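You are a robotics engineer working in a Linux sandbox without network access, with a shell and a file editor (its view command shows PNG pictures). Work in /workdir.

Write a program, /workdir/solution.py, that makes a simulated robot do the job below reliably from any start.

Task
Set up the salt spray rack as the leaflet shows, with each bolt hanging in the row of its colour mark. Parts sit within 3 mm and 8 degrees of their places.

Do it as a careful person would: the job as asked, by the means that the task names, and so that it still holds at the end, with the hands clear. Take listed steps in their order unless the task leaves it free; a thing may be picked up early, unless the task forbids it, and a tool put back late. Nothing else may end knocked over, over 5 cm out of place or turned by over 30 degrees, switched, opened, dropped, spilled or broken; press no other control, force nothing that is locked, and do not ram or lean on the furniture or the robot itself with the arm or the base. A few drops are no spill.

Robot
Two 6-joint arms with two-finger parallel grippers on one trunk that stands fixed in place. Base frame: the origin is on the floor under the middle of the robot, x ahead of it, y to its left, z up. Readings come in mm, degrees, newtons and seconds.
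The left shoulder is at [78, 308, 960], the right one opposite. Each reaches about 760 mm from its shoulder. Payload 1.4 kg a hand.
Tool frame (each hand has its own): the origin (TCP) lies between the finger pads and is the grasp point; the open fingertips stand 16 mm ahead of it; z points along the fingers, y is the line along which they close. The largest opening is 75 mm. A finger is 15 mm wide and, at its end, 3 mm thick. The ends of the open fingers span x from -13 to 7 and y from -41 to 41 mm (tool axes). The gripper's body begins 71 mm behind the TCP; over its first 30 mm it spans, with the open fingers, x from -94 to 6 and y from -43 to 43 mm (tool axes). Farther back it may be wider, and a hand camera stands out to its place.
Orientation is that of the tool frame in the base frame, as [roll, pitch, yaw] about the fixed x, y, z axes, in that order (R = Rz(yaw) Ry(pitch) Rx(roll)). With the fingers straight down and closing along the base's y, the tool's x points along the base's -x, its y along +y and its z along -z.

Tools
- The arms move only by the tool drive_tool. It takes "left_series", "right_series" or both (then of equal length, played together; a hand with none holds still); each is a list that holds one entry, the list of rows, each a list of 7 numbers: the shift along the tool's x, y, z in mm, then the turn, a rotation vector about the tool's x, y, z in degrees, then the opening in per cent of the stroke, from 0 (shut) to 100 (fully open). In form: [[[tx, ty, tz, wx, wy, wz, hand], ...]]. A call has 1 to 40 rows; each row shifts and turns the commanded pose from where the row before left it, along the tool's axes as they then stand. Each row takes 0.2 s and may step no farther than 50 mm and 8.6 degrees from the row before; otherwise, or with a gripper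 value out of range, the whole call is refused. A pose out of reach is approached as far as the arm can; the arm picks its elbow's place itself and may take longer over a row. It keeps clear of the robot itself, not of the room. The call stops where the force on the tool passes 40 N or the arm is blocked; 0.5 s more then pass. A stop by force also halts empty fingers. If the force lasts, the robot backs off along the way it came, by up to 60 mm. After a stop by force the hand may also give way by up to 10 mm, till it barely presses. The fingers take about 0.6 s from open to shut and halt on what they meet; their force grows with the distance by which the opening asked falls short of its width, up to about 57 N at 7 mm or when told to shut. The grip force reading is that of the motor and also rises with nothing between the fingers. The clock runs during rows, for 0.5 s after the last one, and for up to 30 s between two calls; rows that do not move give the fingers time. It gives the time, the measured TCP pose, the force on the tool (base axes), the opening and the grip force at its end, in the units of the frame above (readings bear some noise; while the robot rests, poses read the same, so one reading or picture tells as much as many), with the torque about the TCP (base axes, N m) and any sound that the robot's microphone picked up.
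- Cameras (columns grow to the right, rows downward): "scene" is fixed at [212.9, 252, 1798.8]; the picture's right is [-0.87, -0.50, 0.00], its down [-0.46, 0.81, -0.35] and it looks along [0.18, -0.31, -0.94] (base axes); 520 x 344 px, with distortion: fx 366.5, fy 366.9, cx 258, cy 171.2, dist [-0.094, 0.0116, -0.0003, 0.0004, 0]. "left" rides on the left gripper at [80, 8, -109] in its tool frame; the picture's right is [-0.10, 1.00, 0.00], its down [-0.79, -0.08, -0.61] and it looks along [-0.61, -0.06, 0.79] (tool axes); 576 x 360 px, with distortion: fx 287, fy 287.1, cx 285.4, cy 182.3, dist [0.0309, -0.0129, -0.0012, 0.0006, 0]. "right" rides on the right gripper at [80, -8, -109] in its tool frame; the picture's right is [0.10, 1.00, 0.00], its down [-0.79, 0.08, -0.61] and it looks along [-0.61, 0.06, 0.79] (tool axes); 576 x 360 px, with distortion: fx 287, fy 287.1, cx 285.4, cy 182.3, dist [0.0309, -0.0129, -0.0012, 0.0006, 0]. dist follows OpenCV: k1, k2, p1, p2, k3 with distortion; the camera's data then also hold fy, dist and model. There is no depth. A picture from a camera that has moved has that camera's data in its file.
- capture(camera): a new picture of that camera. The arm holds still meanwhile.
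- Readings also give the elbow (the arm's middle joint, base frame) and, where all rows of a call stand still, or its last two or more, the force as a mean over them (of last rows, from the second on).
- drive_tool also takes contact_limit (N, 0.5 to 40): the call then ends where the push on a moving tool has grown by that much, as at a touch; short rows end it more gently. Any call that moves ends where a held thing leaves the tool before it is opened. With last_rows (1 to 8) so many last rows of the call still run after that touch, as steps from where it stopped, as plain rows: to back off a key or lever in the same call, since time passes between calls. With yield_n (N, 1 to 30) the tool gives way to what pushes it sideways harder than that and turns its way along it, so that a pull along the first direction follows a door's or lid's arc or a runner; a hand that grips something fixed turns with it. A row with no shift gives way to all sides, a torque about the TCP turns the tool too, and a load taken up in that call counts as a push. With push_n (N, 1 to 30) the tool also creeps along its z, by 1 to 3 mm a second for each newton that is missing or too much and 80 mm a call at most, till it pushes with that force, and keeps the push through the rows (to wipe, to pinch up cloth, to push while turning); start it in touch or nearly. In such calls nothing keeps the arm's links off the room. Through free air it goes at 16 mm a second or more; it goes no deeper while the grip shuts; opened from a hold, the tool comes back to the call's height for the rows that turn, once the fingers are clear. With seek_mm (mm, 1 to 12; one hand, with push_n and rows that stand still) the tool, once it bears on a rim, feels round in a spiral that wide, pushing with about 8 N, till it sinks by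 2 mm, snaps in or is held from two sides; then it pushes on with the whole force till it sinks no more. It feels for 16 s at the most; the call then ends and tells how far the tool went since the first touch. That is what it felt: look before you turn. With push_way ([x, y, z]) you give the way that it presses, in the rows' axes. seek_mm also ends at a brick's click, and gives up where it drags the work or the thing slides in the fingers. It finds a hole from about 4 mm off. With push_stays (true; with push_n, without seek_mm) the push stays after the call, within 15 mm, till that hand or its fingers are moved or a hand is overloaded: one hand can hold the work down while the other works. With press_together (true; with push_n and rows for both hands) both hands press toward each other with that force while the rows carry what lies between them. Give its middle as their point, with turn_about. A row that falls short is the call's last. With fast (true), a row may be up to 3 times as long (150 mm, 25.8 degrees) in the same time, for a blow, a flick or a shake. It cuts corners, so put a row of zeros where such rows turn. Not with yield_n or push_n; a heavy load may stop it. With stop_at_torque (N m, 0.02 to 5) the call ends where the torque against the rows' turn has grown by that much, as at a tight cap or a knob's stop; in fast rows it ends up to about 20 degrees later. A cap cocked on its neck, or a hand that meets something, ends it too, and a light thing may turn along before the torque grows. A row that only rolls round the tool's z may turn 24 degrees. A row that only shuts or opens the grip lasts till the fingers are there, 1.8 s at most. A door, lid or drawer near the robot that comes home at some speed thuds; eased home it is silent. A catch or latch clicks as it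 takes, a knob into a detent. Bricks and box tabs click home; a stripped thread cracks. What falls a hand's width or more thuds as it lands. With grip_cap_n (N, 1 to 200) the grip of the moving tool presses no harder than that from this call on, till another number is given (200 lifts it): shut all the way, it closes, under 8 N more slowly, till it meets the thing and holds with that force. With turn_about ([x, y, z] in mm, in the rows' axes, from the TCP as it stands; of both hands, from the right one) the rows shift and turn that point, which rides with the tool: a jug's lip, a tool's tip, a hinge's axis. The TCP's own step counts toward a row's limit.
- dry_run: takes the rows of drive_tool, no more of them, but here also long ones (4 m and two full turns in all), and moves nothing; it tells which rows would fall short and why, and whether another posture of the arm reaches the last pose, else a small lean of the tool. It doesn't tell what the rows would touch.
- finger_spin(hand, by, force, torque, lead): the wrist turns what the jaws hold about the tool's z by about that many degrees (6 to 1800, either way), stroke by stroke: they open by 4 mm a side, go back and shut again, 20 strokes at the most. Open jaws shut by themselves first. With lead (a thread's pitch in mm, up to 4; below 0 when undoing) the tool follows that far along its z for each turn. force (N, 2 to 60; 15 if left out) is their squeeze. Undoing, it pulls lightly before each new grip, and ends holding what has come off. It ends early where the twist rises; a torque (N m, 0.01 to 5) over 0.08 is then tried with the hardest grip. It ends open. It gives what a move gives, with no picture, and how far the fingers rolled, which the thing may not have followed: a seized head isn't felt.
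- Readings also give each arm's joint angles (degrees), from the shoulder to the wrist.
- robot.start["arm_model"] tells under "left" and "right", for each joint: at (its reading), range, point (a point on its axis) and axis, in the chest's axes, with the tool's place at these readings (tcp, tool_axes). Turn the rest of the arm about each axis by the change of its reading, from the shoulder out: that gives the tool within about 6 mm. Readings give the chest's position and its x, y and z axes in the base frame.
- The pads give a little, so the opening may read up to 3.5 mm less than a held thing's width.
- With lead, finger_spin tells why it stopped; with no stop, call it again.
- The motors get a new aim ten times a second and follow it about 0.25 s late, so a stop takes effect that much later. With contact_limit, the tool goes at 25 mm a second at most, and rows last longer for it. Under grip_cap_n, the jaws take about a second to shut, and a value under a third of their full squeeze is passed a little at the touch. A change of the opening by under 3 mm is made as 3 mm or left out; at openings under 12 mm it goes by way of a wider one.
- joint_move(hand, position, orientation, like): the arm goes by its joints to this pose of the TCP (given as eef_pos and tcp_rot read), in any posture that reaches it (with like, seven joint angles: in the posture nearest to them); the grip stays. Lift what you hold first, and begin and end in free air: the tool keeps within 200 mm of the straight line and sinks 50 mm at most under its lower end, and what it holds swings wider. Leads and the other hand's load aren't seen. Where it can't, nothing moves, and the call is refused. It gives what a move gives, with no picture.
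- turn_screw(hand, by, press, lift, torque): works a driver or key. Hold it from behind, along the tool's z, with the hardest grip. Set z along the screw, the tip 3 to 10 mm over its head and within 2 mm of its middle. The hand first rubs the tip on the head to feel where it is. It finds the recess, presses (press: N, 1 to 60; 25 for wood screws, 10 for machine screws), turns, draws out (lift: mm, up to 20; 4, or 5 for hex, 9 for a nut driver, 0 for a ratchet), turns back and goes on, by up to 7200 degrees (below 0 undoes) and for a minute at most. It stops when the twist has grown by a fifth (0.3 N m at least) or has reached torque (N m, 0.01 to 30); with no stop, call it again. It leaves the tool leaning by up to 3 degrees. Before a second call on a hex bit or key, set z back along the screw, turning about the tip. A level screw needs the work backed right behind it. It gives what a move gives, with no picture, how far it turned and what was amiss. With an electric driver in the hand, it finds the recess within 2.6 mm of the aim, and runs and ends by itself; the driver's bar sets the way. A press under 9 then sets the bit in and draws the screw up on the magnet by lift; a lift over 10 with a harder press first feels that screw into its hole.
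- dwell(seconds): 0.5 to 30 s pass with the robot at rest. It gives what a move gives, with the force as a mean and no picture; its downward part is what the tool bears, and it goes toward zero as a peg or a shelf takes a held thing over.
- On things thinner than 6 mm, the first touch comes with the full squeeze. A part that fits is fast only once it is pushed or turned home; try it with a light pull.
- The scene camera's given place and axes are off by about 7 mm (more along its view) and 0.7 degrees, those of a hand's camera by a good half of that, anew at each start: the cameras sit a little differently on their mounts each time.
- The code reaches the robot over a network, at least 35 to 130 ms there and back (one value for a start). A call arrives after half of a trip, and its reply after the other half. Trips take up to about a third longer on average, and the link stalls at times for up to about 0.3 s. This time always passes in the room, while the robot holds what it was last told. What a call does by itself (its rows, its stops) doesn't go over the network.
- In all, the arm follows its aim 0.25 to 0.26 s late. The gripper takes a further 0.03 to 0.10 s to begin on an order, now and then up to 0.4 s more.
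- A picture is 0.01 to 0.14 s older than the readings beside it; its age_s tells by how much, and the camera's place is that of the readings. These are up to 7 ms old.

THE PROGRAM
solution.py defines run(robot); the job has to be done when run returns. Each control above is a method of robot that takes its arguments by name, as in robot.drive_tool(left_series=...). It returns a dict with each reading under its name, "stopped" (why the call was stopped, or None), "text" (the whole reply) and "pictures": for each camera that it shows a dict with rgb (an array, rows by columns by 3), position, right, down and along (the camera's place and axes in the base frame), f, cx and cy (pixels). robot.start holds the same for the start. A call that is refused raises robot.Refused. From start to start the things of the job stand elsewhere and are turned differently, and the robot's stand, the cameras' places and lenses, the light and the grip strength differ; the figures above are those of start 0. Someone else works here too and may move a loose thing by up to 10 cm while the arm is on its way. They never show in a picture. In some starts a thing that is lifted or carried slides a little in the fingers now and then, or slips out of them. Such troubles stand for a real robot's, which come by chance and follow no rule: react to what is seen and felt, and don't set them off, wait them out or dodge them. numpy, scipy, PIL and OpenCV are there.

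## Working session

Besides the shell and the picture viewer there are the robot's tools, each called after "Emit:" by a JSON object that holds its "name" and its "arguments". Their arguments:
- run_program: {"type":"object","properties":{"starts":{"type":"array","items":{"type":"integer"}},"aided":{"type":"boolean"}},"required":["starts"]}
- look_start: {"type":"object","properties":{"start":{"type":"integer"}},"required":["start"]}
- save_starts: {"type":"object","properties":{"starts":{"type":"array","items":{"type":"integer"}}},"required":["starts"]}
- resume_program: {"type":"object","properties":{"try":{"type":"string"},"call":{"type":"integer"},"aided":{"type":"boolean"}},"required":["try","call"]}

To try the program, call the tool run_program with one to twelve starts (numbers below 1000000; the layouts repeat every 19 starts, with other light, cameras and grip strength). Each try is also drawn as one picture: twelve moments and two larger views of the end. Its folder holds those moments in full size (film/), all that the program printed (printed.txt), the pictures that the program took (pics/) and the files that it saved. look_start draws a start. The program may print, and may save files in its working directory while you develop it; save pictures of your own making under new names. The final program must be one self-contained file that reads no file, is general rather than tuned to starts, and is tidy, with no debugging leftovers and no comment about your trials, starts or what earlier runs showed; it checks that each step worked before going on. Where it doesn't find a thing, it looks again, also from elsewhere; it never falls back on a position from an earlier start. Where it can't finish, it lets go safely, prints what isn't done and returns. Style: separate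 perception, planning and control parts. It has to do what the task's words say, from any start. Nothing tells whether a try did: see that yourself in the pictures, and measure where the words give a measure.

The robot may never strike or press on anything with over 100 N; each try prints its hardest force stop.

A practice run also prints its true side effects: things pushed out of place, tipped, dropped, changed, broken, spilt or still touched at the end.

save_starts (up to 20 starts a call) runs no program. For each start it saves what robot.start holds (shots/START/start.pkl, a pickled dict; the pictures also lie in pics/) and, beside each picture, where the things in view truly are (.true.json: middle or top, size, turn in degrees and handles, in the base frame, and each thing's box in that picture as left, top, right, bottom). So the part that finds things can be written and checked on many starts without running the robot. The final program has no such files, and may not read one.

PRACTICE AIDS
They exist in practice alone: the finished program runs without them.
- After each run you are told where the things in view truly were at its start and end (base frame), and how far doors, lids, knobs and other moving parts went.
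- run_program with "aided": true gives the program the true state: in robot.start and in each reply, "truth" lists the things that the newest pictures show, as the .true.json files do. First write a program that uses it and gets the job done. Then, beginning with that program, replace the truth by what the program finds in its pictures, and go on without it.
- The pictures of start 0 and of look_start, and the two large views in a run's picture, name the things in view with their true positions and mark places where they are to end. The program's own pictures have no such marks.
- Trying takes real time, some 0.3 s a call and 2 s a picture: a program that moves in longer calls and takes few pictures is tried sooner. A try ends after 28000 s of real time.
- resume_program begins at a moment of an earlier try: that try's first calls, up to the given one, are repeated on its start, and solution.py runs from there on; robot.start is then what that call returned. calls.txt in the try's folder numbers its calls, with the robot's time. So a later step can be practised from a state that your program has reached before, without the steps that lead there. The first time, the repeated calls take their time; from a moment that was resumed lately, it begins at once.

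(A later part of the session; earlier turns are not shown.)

```bash
cd /workdir; sed -n '562,700p' runs/022_start121/log.txt | grep -vE "reach|arrive" | cut -c1-150 | awk 'NR<45 || NR>105'; sed -n '135,165p;546,564p' runs/022_start136/log.txt | cut -c1-170
```

```text
    refit bolt 0.65 58 [-0.25  0.34 -0.09 -0.09 -0.36  1.1 ]
    placed [0.63 1.17]
STEP a black bolt (-34, 2.0, 781.7) try 1
  hop 0.5 take 0.2 direct 0.5 arm -1 width 24.0 at 55.0 tilt 9 skew 0 goal
    look 132 r t 711.4 0.6 597 [-0.26  0.12  0.21 -0.    0.04  0.06]
    refit bolt 0.56 84 [ 0.04 -0.16 -0.1  -0.39 -0.99  0.1 ]
    at grip [0.81 0.8  0.41] [-0.06 -0.23  0.02]
    gripped 23.4 51.0
    look 133 r t 716.2 0.59 468 [-0.38  0.69  0.13  0.01  0.01  0.22]
    inspect  0.59 0.59 58 58 0.2 [-0.5   0.07  0.09  0.03 -0.51 -0.03] [-0.91  0.12  0.66 -0.01 -0.69  0.01]
    look 134 r t 717.7 0.6 494 [-0.58  0.16 -0.23 -0.01  0.08  0.08]
    inspect  0.56 0.56 58 58 0.2 [-0.15  0.02  0.08  0.03 -0.14  0.05] [-0.63  0.1   0.86  0.03 -0.17  0.27]
    look 135 r t 723.0 0.51 721 [-0.27  0.13 -0.25 -0.01  0.02  0.09]
    inspect SLID 0.47 0.68 58 61 4.9 [ 0.03  0.06 -0.02 -0.03  0.04  0.01] [ 5.65 -0.31  0.85  0.36  6.42  0.22]
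    look 136 r t 726.9 0.5 710 [ 0.75 -0.73  0.37  0.01 -0.05 -0.05]
    inspect  0.53 0.54 61 61 0.4 [-0.02 -0.02 -0.    0.02 -0.01 -0.  ] [-1.03  0.05  1.21  0.13 -0.3   0.15]
    refit base 0.57 257 [-0.34  0.19 -0.22 -0.    0.    0.09]
    hover 0.5 [-0.59 -2.94 57.28 -0.48  0.14  0.09]
    lower 42 [ 0.47  0.52 50.62  0.17  0.09 -0.1 ] [2.4, 2.2, 6.0]
    lower 37.6 [ 0.02  0.97 50.21  0.47 -0.06  0.01] [1.6, 1.3, 7.3]
    look 137 r t 731.3 0.51 707 [ 0.18 -0.4   0.17 -0.   -0.04 -0.1 ]
    inspect  0.54 0.55 61 61 0.3 [-0.   -0.02  0.    0.02 -0.   -0.  ] [-0.7   0.03  1.01  0.12 -0.13  0.24]
      seen 0 [ 0.27  0.55 50.38  0.46 -0.12 -0.09]
    lower 42 [-0.95  0.14 50.96 -0.15  0.03  0.2 ] [2.2, 2.7, 5.6]
    lower 38.0 [-1.3   0.56 50.45 -0.1   0.12  0.21] [1.3, 3.8, 12.0]
    look 138 r t 736.0 0.5 698 [ 0.07 -0.35  0.01 -0.06 -0.04  0.04]
    inspect  0.56 0.57 61 61 0.3 [-0.    0.01 -0.   -0.    0.    0.  ] [-0.62  0.1   0.99 -0.01  0.03  0.16]
      seen 1 [-1.2   0.15 50.47 -0.16  0.08  0.25]
    lower 42 [ 0.67 -0.74 50.59 -0.07  0.03 -0.01] [1.5, 1.3, 5.8]
    lower 37.6 [ 0.95 -0.18 50.46  0.18 -0.13 -0.28] [2.7, 2.0, 7.9]
    look 139 r t 740.9 0.5 704 [-0.27 -0.03 -0.16 -0.01  0.01 -0.  ]
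    inspect  0.54 0.56 61 60 1.8 [-0.02 -0.05 -0.    0.04 -0.   -0.01] [ 2.6  -0.77 -1.27  0.63  1.98 -0.22]
      seen 2 [ 0.72 -0.24 50.3   0.15 -0.16 -0.28]
    lower 42 [ 0.26 -0.41 50.51 -0.26  0.11  0.08] [0.4, -0.9, 4.7]
    lower 37.5 [ 0.81 -0.61 50.31 -0.18  0.07 -0.02] [2.7, 3.2, 9.2]
    look 140 r t 745.7 0.5 718 [-0.22  0.01 -0.17 -0.02 -0.    0.03]
    inspect  0.55 0.58 61 61 1.6 [-0.   -0.01  0.    0.02  0.   -0.  ] [ 2.38 -0.51 -1.01  0.45  1.91  0.02]
      seen 3 [ 0.6  -0.63 50.13 -0.21  0.05  0.02]
    lower 42 [-1.25 -0.25 50.31 -0.22  0.04  0.05] [3.2, 1.8, 5.4]
    lower 37.3 [-0.46 -0.65 50.   -0.08 -0.26 -0.  ] [2.1, 1.8, 8.5]
    look 141 r t 750.4 0.5 694 [-0.19  0.1   0.2   0.06  0.03  0.03]
    inspect  0.54 0.55 61 61 1.2 [ 0.    0.01 -0.   -0.    0.01  0.01] [ 1.74 -0.25 -0.57  0.29  1.53  0.19]
      seen 4 [-0.7  -0.47 50.2  -0.02 -0.22  0.03]
    lower 42 [-0.56  0.44 50.69 -0.05 -0.07  0.18] [1.0, 1.7, 5.1]
    lower 16.2 [ 1.09  0.35 28.82  0.05 -0.05 -0.12] [4.3, -0.9, 10.0]
    look 155 r t 821.7 0.53 155 [-0.04 -0.11  0.65  0.04 -0.03  0.03]
    inspect  0.49 0.62 60 52 1.7 [-0.04  0.03 -0.01 -0.02 -0.02  0.  ] [-3.39  0.62  2.75 -0.35 -1.9   0.09]
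      seen 0 [ 1.12  0.32 29.49  0.11 -0.1  -0.08]
    lower 22.0 [ 0.22 -0.5  29.78 -0.08 -0.1  -0.14] [-1.6, -0.7, 6.1]
    lower 16.8 [ 0.2  -0.52 29.37 -0.07 -0.09 -0.03] [0.3, -0.2, 9.5]
    look 156 r t 826.1 0.54 157 [-0.18  0.04  0.18  0.02  0.02  0.04]
    inspect SLID 0.51 0.65 60 52 1.6 [-0.05  0.02 -0.03 -0.   -0.02 -0.  ] [-3.19  0.59  2.48 -0.38 -1.86 -0.15]
      seen 1 [ 3.75  0.15 28.06  0.28 -1.94  0.24]
    lower 22.0 [-0.99  1.08 26.64 -0.25  0.14 -0.05] [-0.3, -1.5, 3.0]
    lower 13.6 [-1.76  0.69 15.71 -0.42  0.44  0.15] [-0.1, -0.2, 2.2]
    lower 2.7 [-1.27  0.49  5.28 -0.04  0.15 -0.15] [1.6, 1.0, 1.5]
    lower -1.3 [-0.77  0.1  -0.03 -0.14  0.25 -0.08] [4.6, 0.4, 2.3]
    look 157 r t 837.7 0.54 175 [-0.19 -0.93 -0.31 -0.03  0.07 -0.12]
    refit bolt 0.52 64 [ 0.19  0.77 -0.23  0.37  1.   -0.36]
    placed [1.   1.12]
a black bolt: the bolt does not go into its place
STEP a black bolt (-34, 2.0, 781.7) try 2
    look 158 r t 841.6 0.55 805 [ 0.15 -0.12  0.08  0.1  -0.11  0.01]
    look 159 r t 844.7 0.55 757 [-0.6  -0.54 -0.58 -0.04  0.1  -0.11]
    look 160 r t 847.0 0.55 746 [-0.37 -0.9  -0.29 -0.12  0.04 -0.04]
    look 161 r t 852.4 0.61 1225 [ 0.12 -0.07 -0.67 -0.02  0.07  0.01]
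    look 162 r t 854.7 0.55 1046 [ 0.29 -0.24 -0.77 -0.07 -0.25  0.13]
    refit nut 0.61 351 [ 0.19  0.14 -0.43  0.52 -0.11 -0.19]
    refit nut 0.69 268 [ 0.25  0.12 -0.38  0.67 -0.31 -0.44]
    refit deck 0.65 1155 [ 0.3   0.59 -0.12 -0.02  0.08 -0.09]
    refit bolt 0.54 205 [ 0.23  0.71 -0.34  0.33  0.25  0.2 ]
    refit bolt 0.56 190 [-0.35  0.25 -0.48  0.12  0.41 -0.31]
    refit bolt 0.57 190 [-0.27  0.5  -0.26  0.25  0.37 -0.21]
    refit bolt 0.59 237 [ 0.48  0.36  0.3  -0.87 -0.04  0.48]
    refit bolt 0.64 161 [-0.58  0.29  0.07 -0.13  0.55 -0.56]
STEP a nut (-35.0, -74.0, 768.0) try 3
  hop 24.6 take 18.2 direct 24.6 arm -1 width 27.7 at 7.0 tilt 65 skew 12 goal
  hop 55.1 take 24.3 direct 1001.3 arm -1 width 27.7 at 7.0 tilt 26 skew 9 (array([ 290., -600.,  745.]), array([0.3 , 0.3 , 0.91]))
    look 23 r t 159.0 0.44 278 [ 6.76 -5.46  3.34 -0.58 -0.77 -0.01]
    arrive [-7.42  6.9  -4.17  1.    0.84 -0.02]
    look 24 r t 160.7 0.48 253 [-0.09  0.22 -0.24  0.14  0.04  0.03]
    arrive [-0.21 -1.03  0.22 -0.26  0.12  0.02]
    refit nut 0.43 64 [ 1.16 -1.02 -0.08 -0.08 -0.13  2.66]
    at grip [ 2.8  -4.11 -0.29] [-0.95 -0.85 -0.13]
    at grip [ 4.43  0.99 -0.53] [-0.78 -1.55 -0.98]
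    at grip [ 4.69  6.12 -0.1 ] [-0.21 -2.17 -2.18]
    at grip [0.59 0.58 0.63] [-0.09 -1.87 -2.18]
    gripped 26.9 40.1
    look 25 r t 174.6 0.01 5 [0. 0. 0. 0. 0. 0.]
    reach [ 1.32 -2.82 -0.39 -0.27 -0.07  0.06]
    look 26 r t 176.3 0.43 250 [ 0.7  -0.6   0.46 -0.18 -0.15  0.06]
    inspect SLID 0.38 0.58 51 52 3.7 [-0.03  0.46 -0.02  0.03 -0.06  0.11] [-0.45 -0.18  3.43 -0.2  -0.04  1.54]
    look 27 r t 185.2 0.57 301 [ 0.34  0.01 -2.21  0.06  0.07 -0.07]
    inspect SLID 0.64 0.85 52 52 2.3 [-0.1   0.   -0.05 -0.    0.02  0.01] [-3.94  0.19  2.3  -0.54 -7.23  1.1 ]
    reach [-0.57 -0.54  3.89  0.07 -0.16 -0.07]
    look 28 r t 189.0 0.57 333 [-0.44 -0.57  0.19 -0.08  0.16 -0.09]
    inspect  0.86 0.87 52 52 0.3 [-0.05  0.02  0.07 -0.21 -0.03  0.12] [-0.86  0.03  1.31 -0.35 -0.04  0.58]
    look 29 r t 200.9 0.62 20 [0. 0. 0. 0. 0. 0.]
    inspect  0.67 0.71 52 52 0.4 [-0.    0.08 -0.   -0.02  0.   -0.01] [-0.01  0.37  0.1  -0.41  0.36 -0.53]
    hover 0.0 [ 0.96  1.    9.37  0.41 -0.13  0.  ]
    lower -1.0 [ 0.88  1.36  0.48  0.29 -0.38  0.06] [0.5, 2.6, 3.4]
    look 30 r t 206.2 0.63 23 [0. 0. 0. 0. 0. 0.]
    refit nut 0.55 55 [-0.3  -0.22 -0.13 -0.21 -0.35 -1.64]
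    placed [0.42 1.69]
a nut: the hand does not fit where the nut is to go
STEP a nut (-35.0, -74.0, 768.0) try 4
    inspect  0.59 0.55 52 51 1.3 [ 0.47 -2.09  0.02  1.11  0.17  2.08] [-0.31 -0.32  1.45 -0.02  0.42  0.75]
    reach [ 2.35 -1.72  0.82 -0.21 -0.29  0.11]
    look 126 r t 731.8 0.6 417 [ 0.08  0.55  0.17  0.07 -0.    0.03]
    inspect  0.59 0.66 52 47 2.4 [ 0.05 -0.02  0.13 -0.11  0.06  0.12] [ 0.89 -1.08  4.06  0.13  3.    1.22]
    reach [ 0.11  0.21 -0.2  -0.01  0.    0.1 ]
    look 127 r t 735.2 0.58 417 [ 0.09  0.14  0.01 -0.03  0.04  0.04]
    inspect  0.57 0.67 52 47 2.5 [-0.06 -0.01  0.01 -0.1  -0.03  0.07] [ 0.96 -0.8   4.15  0.13  3.19  0.86]
    look 128 r t 743.0 0.61 417 [-0.76 -0.5  -1.44 -0.26  0.23  0.06]
    inspect  0.59 0.65 52 53 0.7 [-0.05  0.05 -0.05 -0.02 -0.06 -0.02] [-0.24  0.62 -0.98 -0.44 -0.85 -0.36]
    refit base 0.73 375 [ 0.33  0.2  -0.    0.01 -0.01 -0.04]
    hover 0.0 [-2.55 -1.95 35.78 -0.6   0.99 -0.01]
    lower 22.0 [ 2.56  1.27 25.85  0.66 -0.86 -0.  ] [-0.5, -0.6, 1.6]
    lower 12.8 [ 0.69  0.44 13.54  0.17 -0.46 -0.04] [1.2, -0.5, 0.6]
    lower 0.5 [-1.27  1.47  3.01  0.65  0.46  0.02] [-4.8, 4.0, 3.1]
    lower -3.5 [-1.14  1.95  3.33  0.76  0.42 -0.09] [-0.7, -0.2, 3.8]
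    look 129 r t 752.9 0.67 342 [ 0.15 -0.57 -0.74 -0.23  0.07  0.01]
    refit bolt 0.59 55 [ 0.05  0.05 -0.2  -0.33  1.37  0.25]
    placed [0.97 1.43]
a yellow bolt: the hand does not fit where the bolt is to go
```

```bash
cd /workdir; ls; ls src dev; wc -l src/*.py; cat dev/final.sh; cat dev/build.sh
```

```text
__pycache__
dev
old
pics
runs
shots
solution.py
src
start0
v
dev:
build.sh
debug.py
dims.py
ed.py
ex1.py
ex2.py
ex3.py
ex4.py
ex5.py
ex6.py
ex7.py
exlib.py
final.sh
g0.py
g1.py
g2.py
g3.py
j0.py
j1.py
j2.py
j3.py
j4.py
kin.py
lib.py
mont.py
plot.py
poses0.pkl
poses1.pkl
s0.py
s1.py
s2.py
s3.py
s4.py
s5.py
s6.py
s7.py
show.py
surv.py
t1.py
tr.py
v1.py
v2.py
w0.py
w1.py
w2.py
w3.py
w4.py
w5.py
x1.py
x2.py
x3.py
x4.py
x5.py
x6.py
x7.py
x8.py
y1.py
y2.py
y3.py
y4.py
y5.py
z1.py
z2.py
z3.py
z4.py
z5.py

src:
a_geometry.py
b_hand.py
b_models.py
c_vision.py
d_world.py
e_detect.py
e_scene.py
f_plan.py
f_task.py
g_arm.py
h_worker.py
i_job.py
   245 src/a_geometry.py
   140 src/b_hand.py
   184 src/b_models.py
   182 src/c_vision.py
   214 src/d_world.py
   278 src/e_detect.py
   166 src/e_scene.py
    76 src/f_plan.py
   229 src/f_task.py
   107 src/g_arm.py
   276 src/h_worker.py
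   198 src/i_job.py
  2295 total
#!/bin/bash
# builds the program without the debugging lines
cd /workdir; cat src/*.py | grep -v '# DEBUG' > solution.py; python -m py_compile solution.py; python -m pyflakes solution.py 2>/dev/null; wc -l solution.py
#!/bin/bash
cd /workdir; cat src/*.py dev/debug.py "$@" > solution.py; python -m py_compile solution.py
```

```bash
cd /workdir; cat src/a_geometry.py src/b_hand.py
```

```text
import numpy as np
import cv2
from scipy.linalg import block_diag
from scipy.optimize import linear_sum_assignment
from scipy.spatial import ConvexHull
from scipy.spatial.transform import Rotation

# ======================================================================================
# Geometry (mm and degrees, base frame unless noted)
# ======================================================================================

UP = np.array([0., 0., 1.])


def vec(*values):
    return np.array(values, float)


def norm(v):
    return np.linalg.norm(v, axis=-1)


def unit(v):
    return v / np.maximum(norm(v), 1e-9)[..., None]


def joined(parts):
    return [np.concatenate(column) for column in zip(*parts)]


def rot(turn):
    """Rotation matrix (or matrices) of a rotation vector."""
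    return Rotation.from_rotvec(np.radians(turn)).as_matrix()


def turn_of(matrix):
    """Rotation vector of a rotation matrix."""
    return np.degrees(Rotation.from_matrix(matrix).as_rotvec())


def angle(a, b):
    return np.degrees(np.arccos(np.clip((unit(a) * unit(b)).sum(-1), -1, 1)))


def align(a, b):
    """The smallest rotation that takes direction a to direction b."""
    return rot(unit(np.cross(a, b)) * angle(a, b)[..., None])


def skew(v):
    return np.cross(np.eye(3), v)


class Pose:
    """A rigid transform; R and p may also hold a whole batch of them."""

    def __init__(self, R=None, p=(0, 0, 0)):
        self.R = np.eye(3) if R is None else np.asarray(R, float)
        self.p = np.zeros(self.R.shape[:-1]) + p

    def __matmul__(self, other):
        return Pose(self.R @ other.R, (self.R @ other.p[..., None])[..., 0] + self.p)

    def __getitem__(self, index):
        return Pose(self.R[index], self.p[index])

    def __call__(self, points):
        if np.ndim(points) == 1:
            return self.R @ np.asarray(points, float) + self.p
        return points @ np.swapaxes(self.R, -1, -2) + self.p[..., None, :]

    @property
    def axis(self):
        return self.R[..., 2]

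    def inv(self):
        back = np.swapaxes(self.R, -1, -2)
        return Pose(back, -(back @ self.p[..., None])[..., 0])

    def shifted(self, shift):
        p = self.p + shift
        return Pose(np.broadcast_to(self.R, p.shape[:-1] + (3, 3)), p)

    def moved(self, twist, centre=None):
        """Turned by twist[3:] about a centre (its own origin), then shifted by twist[:3]."""
        centre = self.p if centre is None else centre
        turn = rot(twist[3:])
        return Pose(turn @ self.R, turn @ (self.p - centre) + centre + twist[:3])

    def twist_to(self, other):
        return np.concatenate([other.p - self.p, turn_of(other.R @ self.R.T)])


def circle(radius, z, count, x=0., y=0., phase=0.):
    a = np.radians(phase + np.arange(count) * 360 / count)
    return np.column_stack([x + radius * np.cos(a), y + radius * np.sin(a), np.full(count, z)])


class Shape:
    """Convex pieces, for sight lines and clearance, and the edges that a camera sees."""

    def __init__(self, step=3.):
        self.step = step
        self.hulls, self.planes, self.cones = [], [], []
        self.points = np.zeros((0, 3))
        self.tangents = np.zeros((0, 3))

    def solid(self, corners):
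        corners = np.array(corners, float)
        self.hulls.append(corners)
        self.planes.append(np.unique(ConvexHull(corners).equations.round(5), axis=0))
        return self

    def _mark(self, points, tangents):
        self.points = np.vstack([self.points, points])
        self.tangents = np.vstack([self.tangents, tangents])
        return self

    def _samples(self, a, b):
        count = max(1, int(round(norm(b - a) / self.step)))
        step = (b - a) / count
        return a + (np.arange(count)[:, None] + .5) * step, np.tile(step, (count, 1))

    def line(self, a, b):
        return self._mark(*self._samples(np.array(a, float), np.array(b, float)))

    def loop(self, corners):
        for a, b in zip(corners, np.roll(corners, 1, axis=0)):
            self.line(a, b)
        return self

    def ring(self, radius, z, x=0., y=0.):
        count = max(14, int(2 * np.pi * radius / self.step))
        along = circle(2 * np.pi * radius / count, 0, count, phase=90)
        return self._mark(circle(radius, z, count, x, y), along)

    def patch(self, x0, x1, y0, y1, z):
        return self.loop([(x0, y0, z), (x1, y0, z), (x1, y1, z), (x0, y1, z)])

    def prism(self, top, z0, foot=False):
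        top = np.array(top, float)
        bottom = top * [1, 1, 0] + z0 * UP
        self.solid(np.vstack([top, bottom])).loop(top)
        for a, b in zip(top, bottom):
            self.line(a, b)
        return self.loop(bottom) if foot else self

    def box(self, x0, x1, y0, y1, z0, z1, foot=False):
        return self.prism([(x0, y0, z1), (x1, y0, z1), (x1, y1, z1), (x0, y1, z1)], z0, foot)

    def cone(self, r0, z0, r1, z1, x=0., y=0.):
        self.cones.append((r0, z0, r1, z1, x, y))
        return self.solid(np.vstack([circle(r0, z0, 14, x, y), circle(r1, z1, 14, x, y)]))

    def edges(self, eye):
        """Edge samples and their steps, with the outlines of the round sides seen from eye."""
        found = [(self.points, self.tangents)]
        for r0, z0, r1, z1, x, y in self.cones:
            cosine = (r0 + (r1 - r0) * (eye[2] - z0) / (z1 - z0)) / (np.hypot(eye[0] - x, eye[1] - y) + 1e-6)
            if abs(cosine) < 1:
                for a in np.arctan2(eye[1] - y, eye[0] - x) + np.arccos(cosine) * vec(-1, 1):
                    out = vec(np.cos(a), np.sin(a), 0)
                    found.append(self._samples(vec(x, y, z0) + r0 * out, vec(x, y, z1) + r1 * out))
        return np.vstack([f[0] for f in found]), np.vstack([f[1] for f in found])

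    def hides(self, points, eye, skin=.25):
        """Which points lie behind or inside the shape, seen from eye."""
        hidden = np.zeros(len(points), bool)
        rays = unit(points - eye)
        for hull, planes in zip(self.hulls, self.planes):
            middle = hull.mean(0)
            aside = (middle - eye) @ (middle - eye) - (rays @ (middle - eye)) ** 2
            near = np.flatnonzero((aside < ((hull - middle) ** 2).sum(1).max()) & ~hidden)
            if len(near):
                at_point = points[near] @ planes[:, :3].T + planes[:, 3] + skin
                at_eye = planes[:, :3] @ eye + planes[:, 3] + skin
                cross = at_point / (at_point - at_eye + 1e-12)
                enter = np.where(at_point > 0, np.where(at_eye > 0, 2, cross), 0).max(1)
                hidden[near] = enter < np.where(at_eye > 0, cross, 1).min(1)
        return hidden


class Body:
    """A shape at a pose."""

    def __init__(self, shape, pose):
        self.shape, self.pose = shape, pose

    def hides(self, points, eye):
        back = self.pose.inv()
        return self.shape.hides(back(points), back(eye))

    def edges(self, eye, others=()):
        """The edge samples that are in sight of eye, and their steps."""
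        points, steps = self.shape.edges(self.pose.inv()(eye))
        points, steps = self.pose(points), steps @ self.pose.R.T
        for body in (self, *others):
            seen = ~body.hides(points, eye)
            points, steps = points[seen], steps[seen]
        return points, steps

    def hulls(self):
        return [self.pose(hull) for hull in self.shape.hulls]


def cell_index(rows, columns, size):
    """Flat index of the nearest cell of a map or picture."""
    rows, columns = (np.maximum(np.minimum(v + .5, n - 1), 0).astype(np.int32) for v, n in zip((rows, columns), size))
    return rows * size[1] + columns


class Relief:
    """A height map of everything that a hand has to keep clear of."""

    CELL = 2.
    CORNER = vec(-100, -900)
    SIZE = (620, 900)

    def __init__(self, bodies, below=None):
        self.heights = np.zeros(self.SIZE, np.float32) if below is None else below.heights.copy()
        self.grown = {}
        for body in bodies:
            for hull, planes in zip(body.hulls(), body.shape.planes):
                normals = planes[:, :3] @ body.pose.R.T
                self._raise(hull, normals, planes[:, 3] - normals @ body.pose.p)

    def _raise(self, hull, normals, offsets):
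        low = np.maximum((hull[:, :2].min(0) - self.CORNER) / self.CELL, 0).astype(int)
        high = np.minimum((hull[:, :2].max(0) - self.CORNER) / self.CELL + 2, self.SIZE).astype(int)
        if (high > low).all():
            x = (self.CORNER[0] + self.CELL * np.arange(low[0], high[0]))[:, None, None]
            y = (self.CORNER[1] + self.CELL * np.arange(low[1], high[1]))[None, :, None]
            slope = np.where(abs(normals[:, 2]) < 1e-4, 1e-4, normals[:, 2])
            levels = -(normals[:, 0] * x + normals[:, 1] * y + offsets) / slope
            top, bottom = levels[..., slope > 0].min(-1), levels[..., slope < 0].max(-1)
            patch = self.heights[low[0]:high[0], low[1]:high[1]]
            np.maximum(patch, np.where(top >= bottom, top, 0), out=patch)

    def gap(self, points, margin=0):
        """Height of the points above all that lies within margin around them."""
        cells = int(round(margin / self.CELL))
        if cells not in self.grown:
            self.grown[cells] = cv2.dilate(self.heights, cv2.getStructuringElement(cv2.MORPH_ELLIPSE, (2 * cells + 1,) * 2))
        rows, columns = ((points[..., k] - self.CORNER[k]) / self.CELL for k in range(2))
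        return points[..., 2] - self.grown[cells].take(cell_index(rows, columns, self.SIZE))


# ======================================================================================
# The robot's build
# ======================================================================================

FINGER_TIP = 15.5
FULL_OPENING = 75.
UPPER_ARM, FOREARM, FOREARM_DROP, WRIST, HAND, HAND_ASIDE = 264., 245., 60., 74., 166.3, 44.


def finger_back(z):
    return -7.5 - .84 * (FINGER_TIP - z)


def finger_section(z, opening):
    """Corners of a finger's cross section at z (tool frame): front outer, front inner, back inner, back outer."""
    outer = opening / 2 + np.interp(-z, [-FINGER_TIP, 11.1, 52.8], [2.6, 7.3, 24.5])
    inner = opening / 2 + .037 * (FINGER_TIP - z)
    return np.array([(5.8, outer, z), (5.8, inner, z), (finger_back(z), inner, z), (finger_back(z), outer, z)])


def hand_shape(opening):
    """The fingers and the body of a gripper, in its tool frame."""
    shape = Shape(2.5)
    for side in (-1, 1):
        tip, neck, heel, root = (finger_section(z, opening) * [1, side, 1] for z in (FINGER_TIP, -11.1, -52.8, -66))
        for lower, upper in ((tip, neck), (neck, heel), (heel, root)):
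            shape.solid(np.vstack([lower, upper]))
        shape.line(tip[0], neck[0]).line(neck[0], heel[0]).line(tip[2], heel[2]).line(tip[0], tip[1])
    half = max(opening / 2 + 25, 43)
    return shape.solid([(x, y, z) for x in (-94, 6) for y in (-half, half) for z in (-62, -100)])


def probe_groups():
    """Points on the shut left hand, in groups by the gap that they should keep, and how they move as it opens."""
    def finger(levels):
        return np.vstack([np.linspace(section[a], section[b], 2 + int(norm(section[a] - section[b]) / 12))
                          for section in (finger_section(z, 0) for z in levels) for a, b in ((0, 3), (1, 2))])

    def group(jaw, fixed=np.zeros((0, 3))):
        shifts = np.repeat([(0, .5, 0), (0, -.5, 0), (0, 0, 0)], [len(jaw), len(jaw), len(fixed)], axis=0)
        return np.vstack([jaw, jaw * [1, -1, 1], fixed]), shifts

    rails = np.linspace((-94, 25, -62), (6, 25, -62), 7)
    body = [(x, y, -62) for x in np.linspace(-94, 6, 7) for y in np.linspace(-43, 43, 5)]
    body += [(x, y, z) for x in (-94, 6) for y in np.linspace(-43, 43, 5) for z in (-80, -100)]
    motor = np.vstack([circle(32, z, 8, -HAND_ASIDE) for z in (-120, -150, -180)])
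    cube = np.array([(x, y, z) for x in (-14, 0, 14) for y in (-14, 0, 14) for z in (-26, 1)])
    camera = cube @ rot([0, -37.6, 0]).T + (80, 8, -109)
    stick = np.linspace((0, 4, -114), (70, 8, -114), 5)
    return [group(finger((FINGER_TIP, 10, 4))), group(finger((-3, -11, -20, -30, -41, -53))),
            group(rails, np.vstack([body, motor, camera, stick]))]


def hand_probes(opening, side, groups=(0, 1, 2)):
    """Points for clearance checks (tool frame) at an opening or at each of many: fingertips, fingers, the rest."""
    points, shifts = (np.vstack([PROBES[group][k] for group in groups]) * [1, side, 1] for k in range(2))
    return points + np.multiply.outer(opening, shifts)


PROBES = probe_groups()
PLATFORM = Shape().box(-70, 162.5, -441, 441, 815, 859)
JOINT_LOW = vec(-148, -88, 2, -88, 2, -118)
JOINT_HIGH = vec(173, 118, 175, 88, 178, 118)
FINGERS_DOWN = np.diag([-1., 1., -1.])


def tool_turn(heading, tilt=0., bank=0.):
    """Tool orientation: fingers down, banked sideways, tilted ahead, turned to a heading."""
    angles = np.stack(np.broadcast_arrays(bank, -np.asarray(tilt), heading), -1)
    turns = Rotation.from_euler('xyz', angles.reshape(-1, 3), degrees=True).as_matrix()
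    return turns.reshape(angles.shape + (3,)) @ FINGERS_DOWN


class Kinematics:
    """Closed-form kinematics of one arm; side is 1 for the left and -1 for the right."""

    def __init__(self, side):
        self.side = side
        self.foot = vec(60, 300 * side, 960)

    def links(self, joints):
        """The tool's pose, and the places of the elbow and the wrist."""
        q = np.radians(np.moveaxis(np.asarray(joints, float), -1, 0))[..., None]
        out = np.cos(q[0]) * vec(1, 0, 0) - self.side * np.sin(q[0]) * vec(0, 1, 0)
        rise = np.pi / 2 - q[1] - q[2]
        elbow = self.foot + out * (20 + UPPER_ARM * np.sin(q[1])) + UP * UPPER_ARM * np.cos(q[1])
        wrist = (elbow + out * (FOREARM * np.cos(rise) - FOREARM_DROP * np.sin(rise))
                 + UP * (FOREARM * np.sin(rise) + FOREARM_DROP * np.cos(rise)))
        pitch, swing = np.pi / 2 - q[3] + rise, self.side * (q[4] - np.pi / 2)
        down = np.sin(pitch) * out - np.cos(pitch) * UP
        z = np.cos(swing) * down + np.sin(swing) * np.cross(UP, out)
        back = -np.cos(pitch) * out - np.sin(pitch) * UP
        x = np.cos(q[5]) * back - self.side * np.sin(q[5]) * np.cross(z, back)
        tool = Pose(np.stack([x, np.cross(z, x), z], -1), wrist + WRIST * down + HAND * z + HAND_ASIDE * x)
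        return tool, elbow, wrist

    def forward(self, joints):
        return self.links(joints)[0]

    def inverse(self, tool):
        """Joint angles for a pose (or a batch); NaN where it is out of reach."""
        x, z = tool.R[..., 0], tool.R[..., 2]
        centre = tool.p - HAND_ASIDE * x - HAND * z - self.foot
        out = unit(centre * [1, 1, 0])
        swing = np.arcsin(np.clip((z * np.cross(UP, out)).sum(-1), -1, 1))
        pitch = np.arctan2((z * out).sum(-1), -z[..., 2])
        u = norm(centre[..., :2]) - WRIST * np.sin(pitch) - 20
        v = centre[..., 2] + WRIST * np.cos(pitch)
        span = np.hypot(u, v)
        with np.errstate(invalid='ignore'):
            lift = np.arctan2(v, u) + np.arccos(
                (span ** 2 + UPPER_ARM ** 2 - FOREARM ** 2 - FOREARM_DROP ** 2) / (2 * span * UPPER_ARM))
        rise = (np.arctan2(v - UPPER_ARM * np.sin(lift), u - UPPER_ARM * np.cos(lift))
                - np.arctan2(FOREARM_DROP, FOREARM))
        back = -np.cos(pitch)[..., None] * out - np.sin(pitch)[..., None] * UP
        roll = np.arctan2((x * np.cross(z, back)).sum(-1), (x * back).sum(-1))
        return np.degrees(np.stack([
            -self.side * np.arctan2(out[..., 1], out[..., 0]), np.pi / 2 - lift, lift - rise,
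            np.pi / 2 - pitch + rise, np.pi / 2 + self.side * swing, -self.side * roll], -1))

    def headroom(self, joints):
        """How far the hand's camera is from the axis of the upper arm."""
        tool, elbow, wrist = self.links(joints)
        shoulder = self.foot + 20 * unit((wrist - self.foot) * [1, 1, 0])
        camera, along = tool(vec(88, 8 * self.side, -119)) - shoulder, unit(elbow - shoulder)
        return norm(camera - along * np.clip((camera * along).sum(-1, keepdims=True), 0, UPPER_ARM))

    def jacobian(self, joints):
        """Twist of the tool for a degree of each joint."""
        here, there = self.forward(joints), self.forward(joints + .01 * np.eye(6))
        return np.hstack([there.p - here.p, turn_of(there.R @ here.R.T)]).T / .01

    @staticmethod
    def slack(joints):
        """Degrees to the nearest joint limit or to a stretched elbow; negative beyond."""
        low = np.maximum(JOINT_LOW, [-100, -40, 22, -88, 25, -118])
        high = np.minimum(JOINT_HIGH, [100, 118, 160, 88, 155, 118])
        return np.nan_to_num(np.minimum(joints - low, high - joints).min(-1), nan=-99)
```

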